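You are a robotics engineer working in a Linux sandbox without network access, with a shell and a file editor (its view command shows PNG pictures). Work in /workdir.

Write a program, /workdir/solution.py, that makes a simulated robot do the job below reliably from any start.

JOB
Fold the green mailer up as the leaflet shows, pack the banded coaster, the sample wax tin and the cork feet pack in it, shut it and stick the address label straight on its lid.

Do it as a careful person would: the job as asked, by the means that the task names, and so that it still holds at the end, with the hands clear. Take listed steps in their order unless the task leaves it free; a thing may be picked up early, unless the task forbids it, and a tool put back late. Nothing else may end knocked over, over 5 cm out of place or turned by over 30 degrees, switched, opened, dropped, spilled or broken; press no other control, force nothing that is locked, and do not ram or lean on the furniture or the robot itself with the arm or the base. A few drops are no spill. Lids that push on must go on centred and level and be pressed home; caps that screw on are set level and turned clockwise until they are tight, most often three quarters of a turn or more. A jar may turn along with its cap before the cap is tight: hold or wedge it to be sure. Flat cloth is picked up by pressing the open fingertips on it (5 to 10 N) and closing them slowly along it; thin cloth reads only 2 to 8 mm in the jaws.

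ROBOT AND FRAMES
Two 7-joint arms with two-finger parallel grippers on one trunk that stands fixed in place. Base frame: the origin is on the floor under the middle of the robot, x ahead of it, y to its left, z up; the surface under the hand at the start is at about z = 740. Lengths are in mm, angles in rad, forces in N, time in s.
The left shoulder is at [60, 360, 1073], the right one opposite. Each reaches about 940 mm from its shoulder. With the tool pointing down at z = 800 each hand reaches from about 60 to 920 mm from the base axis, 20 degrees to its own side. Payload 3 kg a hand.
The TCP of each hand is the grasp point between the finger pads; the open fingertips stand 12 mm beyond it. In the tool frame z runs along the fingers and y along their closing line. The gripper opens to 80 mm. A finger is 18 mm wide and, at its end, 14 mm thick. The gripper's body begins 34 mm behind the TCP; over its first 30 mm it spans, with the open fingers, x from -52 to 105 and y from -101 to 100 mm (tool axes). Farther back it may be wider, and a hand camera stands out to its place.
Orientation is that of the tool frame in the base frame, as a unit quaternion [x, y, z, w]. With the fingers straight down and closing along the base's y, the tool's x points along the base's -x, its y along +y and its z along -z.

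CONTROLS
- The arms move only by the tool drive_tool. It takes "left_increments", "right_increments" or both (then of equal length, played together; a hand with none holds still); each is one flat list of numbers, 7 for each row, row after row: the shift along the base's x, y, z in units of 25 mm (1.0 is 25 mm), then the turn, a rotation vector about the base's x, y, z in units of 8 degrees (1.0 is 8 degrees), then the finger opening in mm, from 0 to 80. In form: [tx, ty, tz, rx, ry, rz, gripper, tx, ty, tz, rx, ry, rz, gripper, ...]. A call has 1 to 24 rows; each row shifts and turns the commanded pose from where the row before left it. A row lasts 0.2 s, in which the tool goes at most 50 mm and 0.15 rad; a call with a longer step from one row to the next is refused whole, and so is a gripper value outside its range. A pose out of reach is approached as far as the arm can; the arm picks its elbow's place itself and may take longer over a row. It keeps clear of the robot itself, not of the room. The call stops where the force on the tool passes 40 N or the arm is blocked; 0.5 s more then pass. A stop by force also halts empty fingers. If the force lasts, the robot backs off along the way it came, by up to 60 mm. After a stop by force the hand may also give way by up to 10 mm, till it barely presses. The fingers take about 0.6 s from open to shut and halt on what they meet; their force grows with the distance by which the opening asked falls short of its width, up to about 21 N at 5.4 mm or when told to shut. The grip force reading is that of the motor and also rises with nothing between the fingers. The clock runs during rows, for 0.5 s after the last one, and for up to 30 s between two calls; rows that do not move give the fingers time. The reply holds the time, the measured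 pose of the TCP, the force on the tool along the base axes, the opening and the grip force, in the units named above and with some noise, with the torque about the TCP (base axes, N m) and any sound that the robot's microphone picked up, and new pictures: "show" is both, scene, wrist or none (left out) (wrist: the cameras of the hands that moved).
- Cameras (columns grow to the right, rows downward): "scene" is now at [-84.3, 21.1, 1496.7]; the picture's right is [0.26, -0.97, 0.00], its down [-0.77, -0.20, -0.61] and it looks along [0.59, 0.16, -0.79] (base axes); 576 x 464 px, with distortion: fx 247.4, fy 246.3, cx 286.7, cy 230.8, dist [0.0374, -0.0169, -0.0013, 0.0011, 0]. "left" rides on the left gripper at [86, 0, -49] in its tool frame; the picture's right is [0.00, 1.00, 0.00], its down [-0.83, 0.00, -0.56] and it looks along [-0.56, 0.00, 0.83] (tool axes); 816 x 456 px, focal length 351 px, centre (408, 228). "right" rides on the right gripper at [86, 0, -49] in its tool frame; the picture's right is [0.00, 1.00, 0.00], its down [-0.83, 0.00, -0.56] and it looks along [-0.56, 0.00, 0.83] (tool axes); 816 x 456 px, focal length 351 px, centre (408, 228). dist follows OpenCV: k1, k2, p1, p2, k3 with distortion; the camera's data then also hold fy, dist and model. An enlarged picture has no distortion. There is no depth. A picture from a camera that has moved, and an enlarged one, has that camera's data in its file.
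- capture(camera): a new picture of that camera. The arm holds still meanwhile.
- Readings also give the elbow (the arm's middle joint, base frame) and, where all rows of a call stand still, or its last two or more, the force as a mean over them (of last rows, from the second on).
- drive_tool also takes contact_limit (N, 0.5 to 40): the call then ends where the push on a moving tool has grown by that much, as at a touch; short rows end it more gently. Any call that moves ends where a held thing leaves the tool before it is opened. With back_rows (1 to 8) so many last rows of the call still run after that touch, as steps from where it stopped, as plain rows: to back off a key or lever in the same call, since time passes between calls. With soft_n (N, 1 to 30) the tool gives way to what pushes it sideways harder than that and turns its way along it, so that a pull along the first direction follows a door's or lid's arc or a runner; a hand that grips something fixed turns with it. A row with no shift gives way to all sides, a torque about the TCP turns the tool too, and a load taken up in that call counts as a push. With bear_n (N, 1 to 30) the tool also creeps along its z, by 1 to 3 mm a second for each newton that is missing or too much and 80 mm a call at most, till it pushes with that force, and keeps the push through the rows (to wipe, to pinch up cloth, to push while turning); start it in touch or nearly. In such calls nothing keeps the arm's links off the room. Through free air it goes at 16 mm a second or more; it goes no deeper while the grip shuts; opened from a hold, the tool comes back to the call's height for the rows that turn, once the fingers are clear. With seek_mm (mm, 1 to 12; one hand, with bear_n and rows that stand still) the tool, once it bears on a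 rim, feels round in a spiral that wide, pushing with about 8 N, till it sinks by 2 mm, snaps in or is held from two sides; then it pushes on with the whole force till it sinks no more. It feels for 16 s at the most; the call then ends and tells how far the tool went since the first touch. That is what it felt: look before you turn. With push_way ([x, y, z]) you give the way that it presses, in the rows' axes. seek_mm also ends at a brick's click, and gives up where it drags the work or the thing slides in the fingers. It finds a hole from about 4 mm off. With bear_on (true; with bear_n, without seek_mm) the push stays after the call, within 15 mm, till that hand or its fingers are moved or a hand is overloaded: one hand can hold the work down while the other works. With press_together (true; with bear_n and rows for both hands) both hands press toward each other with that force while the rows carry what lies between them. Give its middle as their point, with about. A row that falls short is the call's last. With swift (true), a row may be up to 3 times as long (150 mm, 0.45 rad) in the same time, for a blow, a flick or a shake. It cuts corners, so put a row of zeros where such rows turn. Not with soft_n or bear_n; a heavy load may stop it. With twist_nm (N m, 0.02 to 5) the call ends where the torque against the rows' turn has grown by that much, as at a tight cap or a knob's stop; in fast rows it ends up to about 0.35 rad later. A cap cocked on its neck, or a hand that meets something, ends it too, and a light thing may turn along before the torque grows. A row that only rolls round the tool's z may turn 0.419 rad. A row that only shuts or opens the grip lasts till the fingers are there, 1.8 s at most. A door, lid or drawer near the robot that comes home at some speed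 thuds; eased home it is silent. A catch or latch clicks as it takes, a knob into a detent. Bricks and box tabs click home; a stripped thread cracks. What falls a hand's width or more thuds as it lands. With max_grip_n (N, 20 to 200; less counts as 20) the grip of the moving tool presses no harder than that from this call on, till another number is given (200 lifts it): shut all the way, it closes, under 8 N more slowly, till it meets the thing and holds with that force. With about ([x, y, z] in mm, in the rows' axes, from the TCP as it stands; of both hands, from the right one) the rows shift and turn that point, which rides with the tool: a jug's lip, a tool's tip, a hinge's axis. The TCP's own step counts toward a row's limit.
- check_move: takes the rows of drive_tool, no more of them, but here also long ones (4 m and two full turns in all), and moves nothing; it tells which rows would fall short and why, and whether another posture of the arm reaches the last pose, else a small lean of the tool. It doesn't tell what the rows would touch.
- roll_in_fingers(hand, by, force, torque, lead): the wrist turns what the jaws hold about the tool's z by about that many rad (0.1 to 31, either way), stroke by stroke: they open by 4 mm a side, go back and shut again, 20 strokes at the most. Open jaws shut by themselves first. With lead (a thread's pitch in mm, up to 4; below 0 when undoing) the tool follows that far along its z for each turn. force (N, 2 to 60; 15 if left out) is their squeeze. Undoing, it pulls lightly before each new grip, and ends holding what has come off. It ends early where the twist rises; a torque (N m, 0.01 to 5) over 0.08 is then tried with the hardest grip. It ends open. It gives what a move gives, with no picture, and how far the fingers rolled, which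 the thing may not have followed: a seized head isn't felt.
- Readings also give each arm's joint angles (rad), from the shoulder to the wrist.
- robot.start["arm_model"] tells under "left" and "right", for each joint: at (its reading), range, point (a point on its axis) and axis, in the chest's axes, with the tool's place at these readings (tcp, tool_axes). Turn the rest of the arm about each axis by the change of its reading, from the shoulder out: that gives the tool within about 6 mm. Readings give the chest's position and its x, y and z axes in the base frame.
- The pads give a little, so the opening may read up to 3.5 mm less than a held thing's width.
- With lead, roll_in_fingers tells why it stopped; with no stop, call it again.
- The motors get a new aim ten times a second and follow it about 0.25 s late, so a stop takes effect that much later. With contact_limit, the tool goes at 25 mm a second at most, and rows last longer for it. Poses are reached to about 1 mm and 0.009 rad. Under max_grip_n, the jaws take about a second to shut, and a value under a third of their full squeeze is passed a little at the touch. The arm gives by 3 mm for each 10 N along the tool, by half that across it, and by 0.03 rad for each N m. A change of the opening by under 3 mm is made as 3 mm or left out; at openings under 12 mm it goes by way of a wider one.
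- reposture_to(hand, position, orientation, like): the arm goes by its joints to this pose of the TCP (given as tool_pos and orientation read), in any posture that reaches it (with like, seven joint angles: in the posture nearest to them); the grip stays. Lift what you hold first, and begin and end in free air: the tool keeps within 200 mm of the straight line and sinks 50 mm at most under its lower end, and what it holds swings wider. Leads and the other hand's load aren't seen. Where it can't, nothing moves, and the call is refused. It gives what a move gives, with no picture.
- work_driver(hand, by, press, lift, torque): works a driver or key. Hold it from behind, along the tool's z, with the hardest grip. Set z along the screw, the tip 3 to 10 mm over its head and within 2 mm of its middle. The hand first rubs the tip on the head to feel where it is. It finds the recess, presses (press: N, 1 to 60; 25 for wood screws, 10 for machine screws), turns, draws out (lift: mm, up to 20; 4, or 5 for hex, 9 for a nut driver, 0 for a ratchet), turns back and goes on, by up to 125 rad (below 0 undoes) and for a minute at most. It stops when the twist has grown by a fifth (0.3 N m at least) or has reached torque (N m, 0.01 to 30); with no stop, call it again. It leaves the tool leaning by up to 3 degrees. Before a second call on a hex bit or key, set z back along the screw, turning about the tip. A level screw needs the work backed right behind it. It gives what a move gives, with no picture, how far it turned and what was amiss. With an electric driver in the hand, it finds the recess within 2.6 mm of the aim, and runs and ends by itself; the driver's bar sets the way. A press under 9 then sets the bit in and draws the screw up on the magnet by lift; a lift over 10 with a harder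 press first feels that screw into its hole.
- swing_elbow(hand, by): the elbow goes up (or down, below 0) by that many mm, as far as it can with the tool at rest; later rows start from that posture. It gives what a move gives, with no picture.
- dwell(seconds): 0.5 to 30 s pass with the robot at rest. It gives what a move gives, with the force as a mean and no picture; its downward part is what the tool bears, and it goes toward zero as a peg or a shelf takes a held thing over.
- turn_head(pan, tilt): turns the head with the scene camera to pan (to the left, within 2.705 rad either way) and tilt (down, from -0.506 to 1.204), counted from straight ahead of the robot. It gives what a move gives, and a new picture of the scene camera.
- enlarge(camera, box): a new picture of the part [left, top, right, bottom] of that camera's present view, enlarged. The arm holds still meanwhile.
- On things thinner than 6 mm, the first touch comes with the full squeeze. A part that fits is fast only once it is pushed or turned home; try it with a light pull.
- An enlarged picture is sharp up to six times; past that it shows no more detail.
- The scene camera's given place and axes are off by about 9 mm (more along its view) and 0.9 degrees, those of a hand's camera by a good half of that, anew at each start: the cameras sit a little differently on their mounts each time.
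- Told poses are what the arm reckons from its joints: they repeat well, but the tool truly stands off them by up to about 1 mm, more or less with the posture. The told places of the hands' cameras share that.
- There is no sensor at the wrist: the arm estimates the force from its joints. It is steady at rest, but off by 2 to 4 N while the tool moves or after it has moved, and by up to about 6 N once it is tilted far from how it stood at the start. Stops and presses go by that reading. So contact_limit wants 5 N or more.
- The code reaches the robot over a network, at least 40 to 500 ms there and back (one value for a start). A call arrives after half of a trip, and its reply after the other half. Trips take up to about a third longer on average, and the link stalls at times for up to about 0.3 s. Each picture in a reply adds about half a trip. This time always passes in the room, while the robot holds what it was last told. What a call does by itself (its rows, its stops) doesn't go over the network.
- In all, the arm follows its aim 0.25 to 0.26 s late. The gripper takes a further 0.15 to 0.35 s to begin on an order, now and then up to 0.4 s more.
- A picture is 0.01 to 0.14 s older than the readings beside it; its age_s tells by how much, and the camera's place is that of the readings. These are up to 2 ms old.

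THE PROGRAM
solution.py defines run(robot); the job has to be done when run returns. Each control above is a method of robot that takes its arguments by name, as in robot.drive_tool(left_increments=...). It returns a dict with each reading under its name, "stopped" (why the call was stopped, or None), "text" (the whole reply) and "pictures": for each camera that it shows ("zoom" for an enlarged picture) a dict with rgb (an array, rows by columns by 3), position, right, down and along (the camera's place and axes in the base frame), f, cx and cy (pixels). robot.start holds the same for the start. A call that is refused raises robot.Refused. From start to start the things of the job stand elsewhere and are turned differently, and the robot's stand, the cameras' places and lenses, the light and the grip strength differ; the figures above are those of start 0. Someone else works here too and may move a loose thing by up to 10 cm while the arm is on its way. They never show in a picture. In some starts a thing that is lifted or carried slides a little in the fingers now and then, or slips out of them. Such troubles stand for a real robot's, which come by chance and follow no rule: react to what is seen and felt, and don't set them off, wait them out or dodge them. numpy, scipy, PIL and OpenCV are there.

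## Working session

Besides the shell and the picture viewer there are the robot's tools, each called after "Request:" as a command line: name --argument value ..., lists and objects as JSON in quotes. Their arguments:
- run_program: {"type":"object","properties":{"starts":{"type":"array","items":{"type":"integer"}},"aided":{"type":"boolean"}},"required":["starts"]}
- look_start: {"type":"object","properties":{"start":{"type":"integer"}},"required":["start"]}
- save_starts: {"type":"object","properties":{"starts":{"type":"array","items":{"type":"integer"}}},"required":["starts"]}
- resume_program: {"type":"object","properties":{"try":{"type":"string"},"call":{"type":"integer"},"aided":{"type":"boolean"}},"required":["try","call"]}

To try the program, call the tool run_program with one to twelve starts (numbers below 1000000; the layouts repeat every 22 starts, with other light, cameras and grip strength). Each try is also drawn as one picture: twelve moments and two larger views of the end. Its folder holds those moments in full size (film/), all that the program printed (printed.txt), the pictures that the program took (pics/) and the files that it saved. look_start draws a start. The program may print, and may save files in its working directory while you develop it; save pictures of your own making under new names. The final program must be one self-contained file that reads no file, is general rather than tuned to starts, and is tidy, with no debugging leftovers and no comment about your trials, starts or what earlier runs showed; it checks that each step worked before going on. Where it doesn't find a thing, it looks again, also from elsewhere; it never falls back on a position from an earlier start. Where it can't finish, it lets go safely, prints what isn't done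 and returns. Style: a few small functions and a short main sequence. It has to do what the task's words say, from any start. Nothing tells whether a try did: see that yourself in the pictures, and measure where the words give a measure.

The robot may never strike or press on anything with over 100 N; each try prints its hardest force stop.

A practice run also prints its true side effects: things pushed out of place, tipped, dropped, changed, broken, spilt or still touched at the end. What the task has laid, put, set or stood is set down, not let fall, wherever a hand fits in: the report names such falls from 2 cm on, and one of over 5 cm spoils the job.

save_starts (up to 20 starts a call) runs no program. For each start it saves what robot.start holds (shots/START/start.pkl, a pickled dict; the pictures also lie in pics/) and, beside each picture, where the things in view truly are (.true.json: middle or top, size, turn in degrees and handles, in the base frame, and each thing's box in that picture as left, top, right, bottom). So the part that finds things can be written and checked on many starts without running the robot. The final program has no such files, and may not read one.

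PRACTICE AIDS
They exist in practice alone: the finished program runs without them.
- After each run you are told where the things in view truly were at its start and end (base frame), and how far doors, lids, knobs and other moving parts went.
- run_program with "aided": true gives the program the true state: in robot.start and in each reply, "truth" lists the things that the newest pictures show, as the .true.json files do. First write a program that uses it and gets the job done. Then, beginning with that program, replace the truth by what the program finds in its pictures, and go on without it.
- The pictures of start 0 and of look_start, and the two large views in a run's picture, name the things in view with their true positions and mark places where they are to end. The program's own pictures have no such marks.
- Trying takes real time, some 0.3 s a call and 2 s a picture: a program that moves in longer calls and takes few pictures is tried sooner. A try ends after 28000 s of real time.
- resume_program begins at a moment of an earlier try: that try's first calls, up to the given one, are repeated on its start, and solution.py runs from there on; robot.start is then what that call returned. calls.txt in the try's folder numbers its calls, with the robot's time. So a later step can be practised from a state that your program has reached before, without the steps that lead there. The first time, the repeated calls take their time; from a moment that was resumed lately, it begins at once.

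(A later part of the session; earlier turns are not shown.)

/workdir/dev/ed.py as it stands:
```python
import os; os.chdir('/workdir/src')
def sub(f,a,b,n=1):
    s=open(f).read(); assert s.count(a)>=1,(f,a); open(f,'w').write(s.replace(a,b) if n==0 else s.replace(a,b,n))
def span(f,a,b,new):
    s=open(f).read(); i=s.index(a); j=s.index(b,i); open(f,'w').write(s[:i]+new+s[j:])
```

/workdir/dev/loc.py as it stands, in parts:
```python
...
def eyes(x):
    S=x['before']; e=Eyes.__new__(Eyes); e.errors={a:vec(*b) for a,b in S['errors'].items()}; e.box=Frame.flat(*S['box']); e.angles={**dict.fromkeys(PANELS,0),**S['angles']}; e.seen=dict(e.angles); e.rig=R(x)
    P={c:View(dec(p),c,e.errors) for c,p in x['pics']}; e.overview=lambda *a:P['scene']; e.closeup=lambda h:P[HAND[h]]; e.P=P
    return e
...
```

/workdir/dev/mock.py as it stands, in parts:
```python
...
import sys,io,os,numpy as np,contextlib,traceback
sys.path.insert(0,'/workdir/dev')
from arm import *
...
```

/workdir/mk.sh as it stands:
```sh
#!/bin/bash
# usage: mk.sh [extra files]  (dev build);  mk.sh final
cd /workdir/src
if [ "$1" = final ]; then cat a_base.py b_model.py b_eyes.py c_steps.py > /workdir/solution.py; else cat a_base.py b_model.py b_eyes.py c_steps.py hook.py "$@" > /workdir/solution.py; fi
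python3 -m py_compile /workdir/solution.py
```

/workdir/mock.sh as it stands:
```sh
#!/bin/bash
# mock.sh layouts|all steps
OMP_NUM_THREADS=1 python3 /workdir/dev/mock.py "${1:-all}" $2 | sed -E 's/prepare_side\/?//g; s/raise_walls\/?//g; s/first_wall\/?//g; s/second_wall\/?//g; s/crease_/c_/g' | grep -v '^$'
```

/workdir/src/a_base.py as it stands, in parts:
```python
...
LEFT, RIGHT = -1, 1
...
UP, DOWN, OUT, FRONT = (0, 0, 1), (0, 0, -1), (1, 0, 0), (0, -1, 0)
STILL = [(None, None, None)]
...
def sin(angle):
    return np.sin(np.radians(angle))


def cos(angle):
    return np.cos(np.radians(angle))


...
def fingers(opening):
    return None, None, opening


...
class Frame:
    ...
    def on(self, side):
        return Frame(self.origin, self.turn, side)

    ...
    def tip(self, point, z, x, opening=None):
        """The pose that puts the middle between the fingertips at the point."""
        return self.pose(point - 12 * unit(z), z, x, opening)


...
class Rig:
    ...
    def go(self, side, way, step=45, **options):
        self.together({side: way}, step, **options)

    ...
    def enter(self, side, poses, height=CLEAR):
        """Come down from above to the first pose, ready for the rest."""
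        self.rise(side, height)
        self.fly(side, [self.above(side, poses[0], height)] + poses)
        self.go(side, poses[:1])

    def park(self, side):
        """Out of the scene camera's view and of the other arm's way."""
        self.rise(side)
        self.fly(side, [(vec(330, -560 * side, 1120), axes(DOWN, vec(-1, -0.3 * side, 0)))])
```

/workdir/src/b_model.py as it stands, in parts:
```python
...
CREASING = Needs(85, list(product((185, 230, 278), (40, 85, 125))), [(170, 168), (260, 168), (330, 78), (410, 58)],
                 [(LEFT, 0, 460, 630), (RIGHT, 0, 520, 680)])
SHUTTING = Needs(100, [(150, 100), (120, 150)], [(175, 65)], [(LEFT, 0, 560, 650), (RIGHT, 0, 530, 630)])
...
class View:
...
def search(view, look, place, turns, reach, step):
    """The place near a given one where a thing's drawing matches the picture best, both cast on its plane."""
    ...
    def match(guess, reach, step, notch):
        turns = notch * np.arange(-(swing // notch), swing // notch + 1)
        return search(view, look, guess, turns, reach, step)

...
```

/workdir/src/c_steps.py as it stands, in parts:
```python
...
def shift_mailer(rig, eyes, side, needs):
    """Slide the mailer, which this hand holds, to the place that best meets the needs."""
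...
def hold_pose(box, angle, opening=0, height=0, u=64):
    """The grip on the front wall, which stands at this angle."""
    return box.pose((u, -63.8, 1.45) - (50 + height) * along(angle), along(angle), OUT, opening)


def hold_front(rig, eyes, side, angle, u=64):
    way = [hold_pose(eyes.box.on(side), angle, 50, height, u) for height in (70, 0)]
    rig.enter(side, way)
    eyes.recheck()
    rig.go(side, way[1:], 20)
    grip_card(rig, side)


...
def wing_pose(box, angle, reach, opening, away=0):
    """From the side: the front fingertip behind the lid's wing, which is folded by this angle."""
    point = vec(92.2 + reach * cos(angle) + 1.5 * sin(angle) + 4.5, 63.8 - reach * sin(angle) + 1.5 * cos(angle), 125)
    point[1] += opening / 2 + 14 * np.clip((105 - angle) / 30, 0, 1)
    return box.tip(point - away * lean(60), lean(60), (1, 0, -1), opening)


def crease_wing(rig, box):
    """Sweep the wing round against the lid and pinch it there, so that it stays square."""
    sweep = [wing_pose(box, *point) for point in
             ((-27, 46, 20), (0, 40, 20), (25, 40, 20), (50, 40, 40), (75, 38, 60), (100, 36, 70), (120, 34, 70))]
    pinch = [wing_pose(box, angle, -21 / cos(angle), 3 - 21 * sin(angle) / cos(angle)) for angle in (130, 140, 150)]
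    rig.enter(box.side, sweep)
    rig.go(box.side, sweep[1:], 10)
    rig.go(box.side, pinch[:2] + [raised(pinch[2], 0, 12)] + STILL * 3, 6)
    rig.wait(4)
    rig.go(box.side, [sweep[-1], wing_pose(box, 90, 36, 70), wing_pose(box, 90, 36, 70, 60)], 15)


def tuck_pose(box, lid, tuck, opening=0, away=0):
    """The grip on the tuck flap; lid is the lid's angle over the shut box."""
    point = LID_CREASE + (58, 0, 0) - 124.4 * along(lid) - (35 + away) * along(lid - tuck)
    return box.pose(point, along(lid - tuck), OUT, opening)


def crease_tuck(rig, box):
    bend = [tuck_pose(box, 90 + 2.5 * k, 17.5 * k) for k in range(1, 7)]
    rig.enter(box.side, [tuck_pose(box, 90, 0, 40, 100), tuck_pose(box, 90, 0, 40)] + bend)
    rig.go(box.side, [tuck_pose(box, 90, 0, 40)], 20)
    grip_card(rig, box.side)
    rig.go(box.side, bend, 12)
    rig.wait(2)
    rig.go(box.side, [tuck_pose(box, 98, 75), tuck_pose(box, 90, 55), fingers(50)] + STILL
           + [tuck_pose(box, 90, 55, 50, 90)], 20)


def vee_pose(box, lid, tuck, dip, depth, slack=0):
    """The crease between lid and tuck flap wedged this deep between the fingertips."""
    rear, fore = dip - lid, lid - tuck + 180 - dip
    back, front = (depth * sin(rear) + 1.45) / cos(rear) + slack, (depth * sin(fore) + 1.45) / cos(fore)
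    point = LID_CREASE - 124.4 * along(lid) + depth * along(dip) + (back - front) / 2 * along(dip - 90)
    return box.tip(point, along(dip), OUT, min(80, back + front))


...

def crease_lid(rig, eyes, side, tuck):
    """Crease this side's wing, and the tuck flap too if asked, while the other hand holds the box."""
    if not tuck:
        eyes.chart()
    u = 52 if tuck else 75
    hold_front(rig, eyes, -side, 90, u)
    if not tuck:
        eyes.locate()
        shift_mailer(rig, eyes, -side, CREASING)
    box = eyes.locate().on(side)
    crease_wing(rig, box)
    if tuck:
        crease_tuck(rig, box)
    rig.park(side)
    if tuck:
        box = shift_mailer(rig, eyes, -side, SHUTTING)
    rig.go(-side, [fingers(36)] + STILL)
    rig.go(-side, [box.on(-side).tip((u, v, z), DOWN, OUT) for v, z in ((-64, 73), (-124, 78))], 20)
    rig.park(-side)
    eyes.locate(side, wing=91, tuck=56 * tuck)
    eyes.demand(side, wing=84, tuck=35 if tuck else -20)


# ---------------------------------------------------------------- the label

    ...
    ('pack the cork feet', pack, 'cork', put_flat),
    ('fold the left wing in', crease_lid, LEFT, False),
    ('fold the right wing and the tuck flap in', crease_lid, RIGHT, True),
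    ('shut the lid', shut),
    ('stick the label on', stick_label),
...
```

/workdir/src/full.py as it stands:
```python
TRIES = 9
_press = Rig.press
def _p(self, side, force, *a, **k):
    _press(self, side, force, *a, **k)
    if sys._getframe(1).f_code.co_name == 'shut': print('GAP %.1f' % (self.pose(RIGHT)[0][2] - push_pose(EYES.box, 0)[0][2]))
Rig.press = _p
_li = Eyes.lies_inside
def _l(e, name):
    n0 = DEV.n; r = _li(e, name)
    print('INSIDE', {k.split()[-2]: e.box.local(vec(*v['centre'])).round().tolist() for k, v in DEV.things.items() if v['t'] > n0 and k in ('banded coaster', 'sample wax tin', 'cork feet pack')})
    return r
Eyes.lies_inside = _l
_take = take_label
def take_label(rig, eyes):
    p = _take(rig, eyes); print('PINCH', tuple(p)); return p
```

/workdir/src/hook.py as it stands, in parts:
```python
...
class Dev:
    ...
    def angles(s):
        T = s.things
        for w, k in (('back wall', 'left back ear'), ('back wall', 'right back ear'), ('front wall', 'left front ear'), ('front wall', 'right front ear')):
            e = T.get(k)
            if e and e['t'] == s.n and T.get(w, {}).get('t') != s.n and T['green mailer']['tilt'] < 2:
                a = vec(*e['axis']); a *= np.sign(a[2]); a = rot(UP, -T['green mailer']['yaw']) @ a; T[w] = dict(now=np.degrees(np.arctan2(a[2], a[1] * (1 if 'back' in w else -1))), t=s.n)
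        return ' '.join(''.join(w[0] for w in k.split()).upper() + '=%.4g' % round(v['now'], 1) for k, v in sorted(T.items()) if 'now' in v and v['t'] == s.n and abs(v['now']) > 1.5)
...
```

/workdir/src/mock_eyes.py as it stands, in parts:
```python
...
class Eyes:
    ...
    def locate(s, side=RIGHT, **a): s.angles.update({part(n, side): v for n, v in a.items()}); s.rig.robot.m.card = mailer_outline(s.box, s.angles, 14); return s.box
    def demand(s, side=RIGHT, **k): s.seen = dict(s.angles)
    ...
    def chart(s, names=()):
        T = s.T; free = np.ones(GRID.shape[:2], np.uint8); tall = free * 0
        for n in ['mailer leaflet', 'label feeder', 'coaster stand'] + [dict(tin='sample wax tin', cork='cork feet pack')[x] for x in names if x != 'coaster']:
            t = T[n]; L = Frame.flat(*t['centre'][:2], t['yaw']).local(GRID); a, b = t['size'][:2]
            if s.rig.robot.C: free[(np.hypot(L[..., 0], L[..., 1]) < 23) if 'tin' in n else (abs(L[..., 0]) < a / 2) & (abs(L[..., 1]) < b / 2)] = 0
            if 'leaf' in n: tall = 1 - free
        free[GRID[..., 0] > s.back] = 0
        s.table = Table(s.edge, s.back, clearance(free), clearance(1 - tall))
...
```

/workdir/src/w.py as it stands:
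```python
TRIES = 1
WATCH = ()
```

View /workdir/pics/sheet.png

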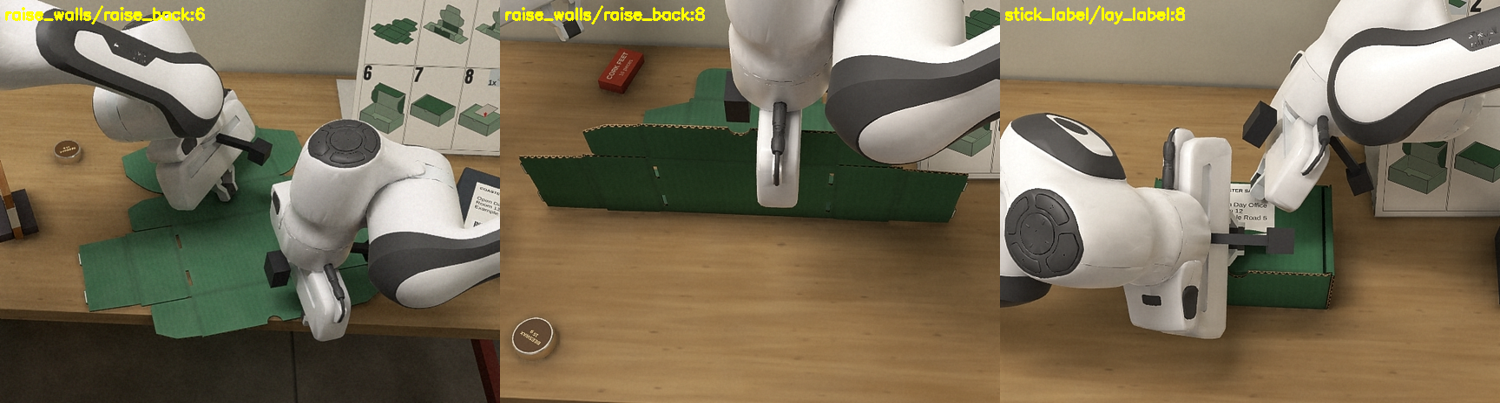

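```bash
cd /workdir; python3 - <<'E'
import re,glob
for d in sorted(glob.glob('runs/15[23]*')):
    L=[l.split('\t')[0] for l in open(d+'/log.txt') if re.match(r'[~#]\d+ raise_walls/raise_back:6',l)]
    R=[(lambda m:([int(x) for x in m[1].split()],float(m[2]),int(m[3])))(re.search(r'R \[([^]]*)\] ([\d.]+)/(\d+)',l)) for l in L if 'NOTE' not in l]
    if not R: continue
    g=max(r[2] for r in R); print(d[-3:],'g%d'%g,' '.join('%d/%.1f'%(-f[1],w-70) if w>60 else 'G' for f,w,_ in R if -f[1]>3 or w<10)[:170])
E
```

```text
226 g24 4/0.5 4/0.5 6/0.9 7/1.0 8/1.1 9/1.4 11/1.6 13/1.8 4/-0.1 4/0.5 6/0.6 G G G G G
228 g24 6/1.0 6/1.0 7/1.2 8/1.5 10/2.0 5/0.5 6/0.8 5/0.5 G G G G G
232 g22 5/0.7 5/0.7 7/1.0 8/1.0 8/1.2 9/1.5 4/0.7 G G G G G
233 g27 5/0.4 5/0.4 5/0.7 8/1.1 9/1.1 10/1.1 12/1.4 14/1.7 13/1.7 5/0.4 8/0.7 5/0.4 G G G G G
234 g24 5/0.8 5/0.8 7/1.4 10/2.0 10/2.0 5/0.7 G G G G G G
235 g20 4/0.7 8/1.4 9/1.4 11/1.7 9/1.4 5/1.1 5/0.4 G G G G G G
236 g21 7/1.4 5/1.0 8/1.4 9/1.7 11/2.6 4/0.7 4/0.4 G G G G G
237 g34 5/0.6 7/0.8 8/0.8 10/1.0 11/1.2 13/1.6 13/1.4 6/0.8 G G G G G G
238 g23 5/0.5 5/0.5 5/0.5 5/0.5 6/0.5 8/0.8 9/0.8 10/0.8 12/1.0 12/1.3 14/1.3 15/1.6 16/1.6 4/0.2 5/0.2 6/0.2 8/0.5 10/0.8 8/0.5 G G G G G G G
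239 g19 5/0.4 6/0.6 7/0.8 7/1.0 8/1.0 10/1.3 11/1.4 12/1.5 15/1.7 5/0.6 G G G G G G
240 g24 4/0.5 6/0.8 9/1.1 9/1.2 11/1.4 11/1.5 12/1.7 4/0.6 G G G G G
241 g21 6/0.4 6/0.8 7/1.2 9/1.2 10/1.6 12/1.6 4/0.4 7/0.8 G G G G G
242 g35 6/0.6 8/1.0 9/1.0 10/1.3 10/1.6 11/1.3 8/1.0 G G G G G G
243 g38 5/0.5 6/0.8 5/0.8 10/1.4 13/1.7 12/1.7 5/0.8 G G G G G G
244 g40 4/0.7 7/1.1 9/1.1 11/1.4 12/1.4 13/1.4 14/1.8 14/1.8 4/0.3 6/0.7 G G G G G
246 g23 6/1.2 7/1.4 8/1.8 10/2.0 5/0.8 G G G G G G G
247 g29 4/0.7 6/1.0 8/1.4 10/1.7 11/1.7 4/0.7 G G G G G
248 g40 4/0.7 7/1.1 9/1.1 11/1.1 12/1.4 9/1.4 11/1.4 12/1.4 13/1.8 4/0.7 G 4/0.7 5/0.7 7/1.1 9/1.4 12/1.8 7/1.4 G G G G G G G G G G G
249 g21 4/0.8 6/1.3 8/1.8 5/0.8 4/0.6 G G G G G G
251 g27 4/0.8 5/0.8 9/1.5 8/1.5 5/0.8 6/0.3 G G G G G
252 g21 5/1.2 8/1.6 10/1.6 4/0.8 G G G G G
253 g40 16/0.5 20/0.7 24/1.0 27/1.3 29/1.3 32/1.6 8/0.7 10/1.0 12/1.3 15/1.6 11/1.3 8/1.0 4/0.2 G G G G G G
260 g28 8/1.1 8/1.1 7/1.1 7/1.1 8/1.2 9/1.6 12/1.7 4/0.4 5/0.6 4/0.4 G G G G G G
```

```bash
cd /workdir; python3 - <<'E'
import sys; sys.path.insert(0,'/workdir/dev')
from ed import sub
C='/workdir/src/c_steps.py'
s=open(C).read()
a=s.index('def crease_lid('); b=s.index('# ---------------------------------------------------------------- the label')
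s=s[:a]+s[b:]
new='''def leave_box(rig, box, u):
    """Let go of the front wall, and draw back before rising, to keep off the lid's flaps."""
    rig.go(box.side, [fingers(36)] + STILL)
    rig.go(box.side, [box.tip((u, v, z), DOWN, OUT) for v, z in ((-64, 73), (-124, 78))], 20)
    rig.park(box.side)


def fold_wing(rig, eyes, side, u):
    """Crease this side's wing while the other hand holds the box; pinch deeper if it has sprung back before."""
    depth, least = (21, 85) if eyes.seen['wing', side] < 45 else (26, 78)
    eyes.chart()
    hold_front(rig, eyes, -side, 90, u)
    if side == LEFT:
        eyes.locate()
        shift_mailer(rig, eyes, -side, CREASING)
    box = eyes.locate().on(side)
    crease_wing(rig, box, depth)
    rig.park(side)
    leave_box(rig, box.on(-side), u)
    eyes.locate(side, wing=91)
    eyes.demand(side, wing=least)


def fold_tuck(rig, eyes):
    if eyes.seen['tuck', 0] < 35:
        hold_front(rig, eyes, LEFT, 90, 52)
        crease_tuck(rig, eyes.locate(), eyes.angles['tuck', 0])
        rig.park(RIGHT)
        leave_box(rig, shift_mailer(rig, eyes, LEFT, SHUTTING).on(LEFT), 52)
    eyes.locate(tuck=56)
    eyes.demand(tuck=35)


'''
s=s.replace('def vee_pose(',new+'def vee_pose(')
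open(C,'w').write(s)
sub(C,'def crease_wing(rig, box):','def crease_wing(rig, box, depth):')
sub(C,"""    pinch = [wing_pose(box, angle, -21 / cos(angle), 3 - 21 * sin(angle) / cos(angle)) for angle in (130, 140, 150)]
""","""    pinch = [wing_pose(box, angle, -depth / cos(angle), 3 - depth * sin(angle) / cos(angle))
             for angle in (130, 140, 150)]
""")
sub(C,"""def crease_tuck(rig, box):
    bend = [tuck_pose(box, 90 + 2.5 * k, 17.5 * k) for k in range(1, 7)]
    rig.enter(box.side, [tuck_pose(box, 90, 0, 40, 100), tuck_pose(box, 90, 0, 40)] + bend)
    rig.go(box.side, [tuck_pose(box, 90, 0, 40)], 20)
""","""def crease_tuck(rig, box, rest):
    bend = [tuck_pose(box, 90 + 2.5 * k, max(rest, 17.5 * k)) for k in range(1, 7)]
    rig.enter(box.side, [tuck_pose(box, 90, rest, 40, 100), tuck_pose(box, 90, rest, 40)] + bend)
    rig.go(box.side, [tuck_pose(box, 90, rest, 40)], 20)
""")
sub(C,"""    ('fold the left wing in', crease_lid, LEFT, False),
    ('fold the right wing and the tuck flap in', crease_lid, RIGHT, True),
""","""    ('fold the left wing in', fold_wing, LEFT, 75),
    ('fold the right wing in', fold_wing, RIGHT, 52),
    ('fold the tuck flap in', fold_tuck),
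""")
E
grep -n "crease_lid\|crease_wing\|crease_tuck" dev/mock.py src/mock_eyes.py src/full.py src/hook.py; ./mock.sh "0,7" | cut -c1-900
```

```text
L0 (419,160,-96) (469,120,-99) coaster t0 p24 r0 (434,160,-99) (479,80,-93) 3.fold_ears/hold_front:2> l:r 286; 3.fold_ears/c_ears:16> r:leaf/body 2; 3.fold_ears/c_ears:17> r:leaf/body 2; 3.fold_ears/leave_front:4> l:r 284; 3.fold_ears/leave_front:6> l:r 285; 4.c_flap/hold_front:2> l:r 286; 4.c_flap/leave_front:4> l:r 284; 4.c_flap/leave_front:6> l:r 285; 5.close_side/:1> l:r 293; 7.pack/pick:6> l:r 296; 7.pack/pick:7> l:r 297; 7.pack/pick:13> l:r 297; 7.pack/pick:14> l:r 298; 7.pack/put_coaster:20> l:card/body 4; 9.pack/put_flat:13> l:card/f+ 4; 11.fold_wing/hold_front:2> l:r 298; 11.fold_wing/c_wing:6> r:leaf/body 8; 11.fold_wing/leave_box:3> l:r 249; 11.fold_wing/leave_box:4> l:j4 0.02, l:r 245; 12.fold_tuck/hold_front:2> l:r 298; 14.stick_label/lay_label:10> l:r 283
L7 (396,69,-90) (486,69,-90) (471,79,-90) (526,49,-90) 7.pack/put_coaster:20> l:card/body 4; 9.pack/put_flat:13> l:card/f+ 4
```

```bash
cd /workdir; python3 - <<'E'
import sys; sys.path.insert(0,'/workdir/dev')
from ed import sub
C='/workdir/src/c_steps.py'
sub(C,'''def leave_box(rig, box, u):
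    """Let go of the front wall, and draw back before rising, to keep off the lid's flaps."""
    rig.go(box.side, [fingers(36)] + STILL)
    rig.go(box.side, [box.tip((u, v, z), DOWN, OUT) for v, z in ((-64, 73), (-124, 78))], 20)
    rig.park(box.side)


''','')
sub(C,'''    leave_box(rig, box.on(-side), u)
''','''    rig.go(-side, [fingers(36)] + STILL + [hold_pose(box.on(-side), 90, 36, 60, u)], 20)
    rig.park(-side)
''')
sub(C,'''def fold_tuck(rig, eyes):
''','''def fold_tuck(rig, eyes):
    """Crease the tuck flap; the hand that holds the box then draws back before it rises, to keep off the flap."""
''')
sub(C,'''        leave_box(rig, shift_mailer(rig, eyes, LEFT, SHUTTING).on(LEFT), 52)
''','''        box = shift_mailer(rig, eyes, LEFT, SHUTTING)
        rig.go(LEFT, [fingers(36)] + STILL)
        rig.go(LEFT, [box.on(LEFT).tip((52, v, z), DOWN, OUT) for v, z in ((-64, 73), (-124, 78))], 20)
        rig.park(LEFT)
''')
E
./mock.sh all | sed -E 's/ 7.pack.put_coaster:20> l:card.body 4;//; s/ 9.pack.put_flat:13> l:card.f\+ 4;?//' | grep -o -E '^L[0-9]+|1[0-2]\.fold[^;]*' | tr '\n' ' '; ./mk.sh w.py full.py
```

```text
L0 11.fold_wing/hold_front:2> l:r 298 11.fold_wing/c_wing:6> r:leaf/body 8 11.fold_wing:12> l:r 299 12.fold_tuck/hold_front:2> l:r 298 L1 11.fold_wing/c_wing:6> r:feed/cam 9 L2 L3 L4 L5 L6 L7 L8 L9 L10 L11 
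```

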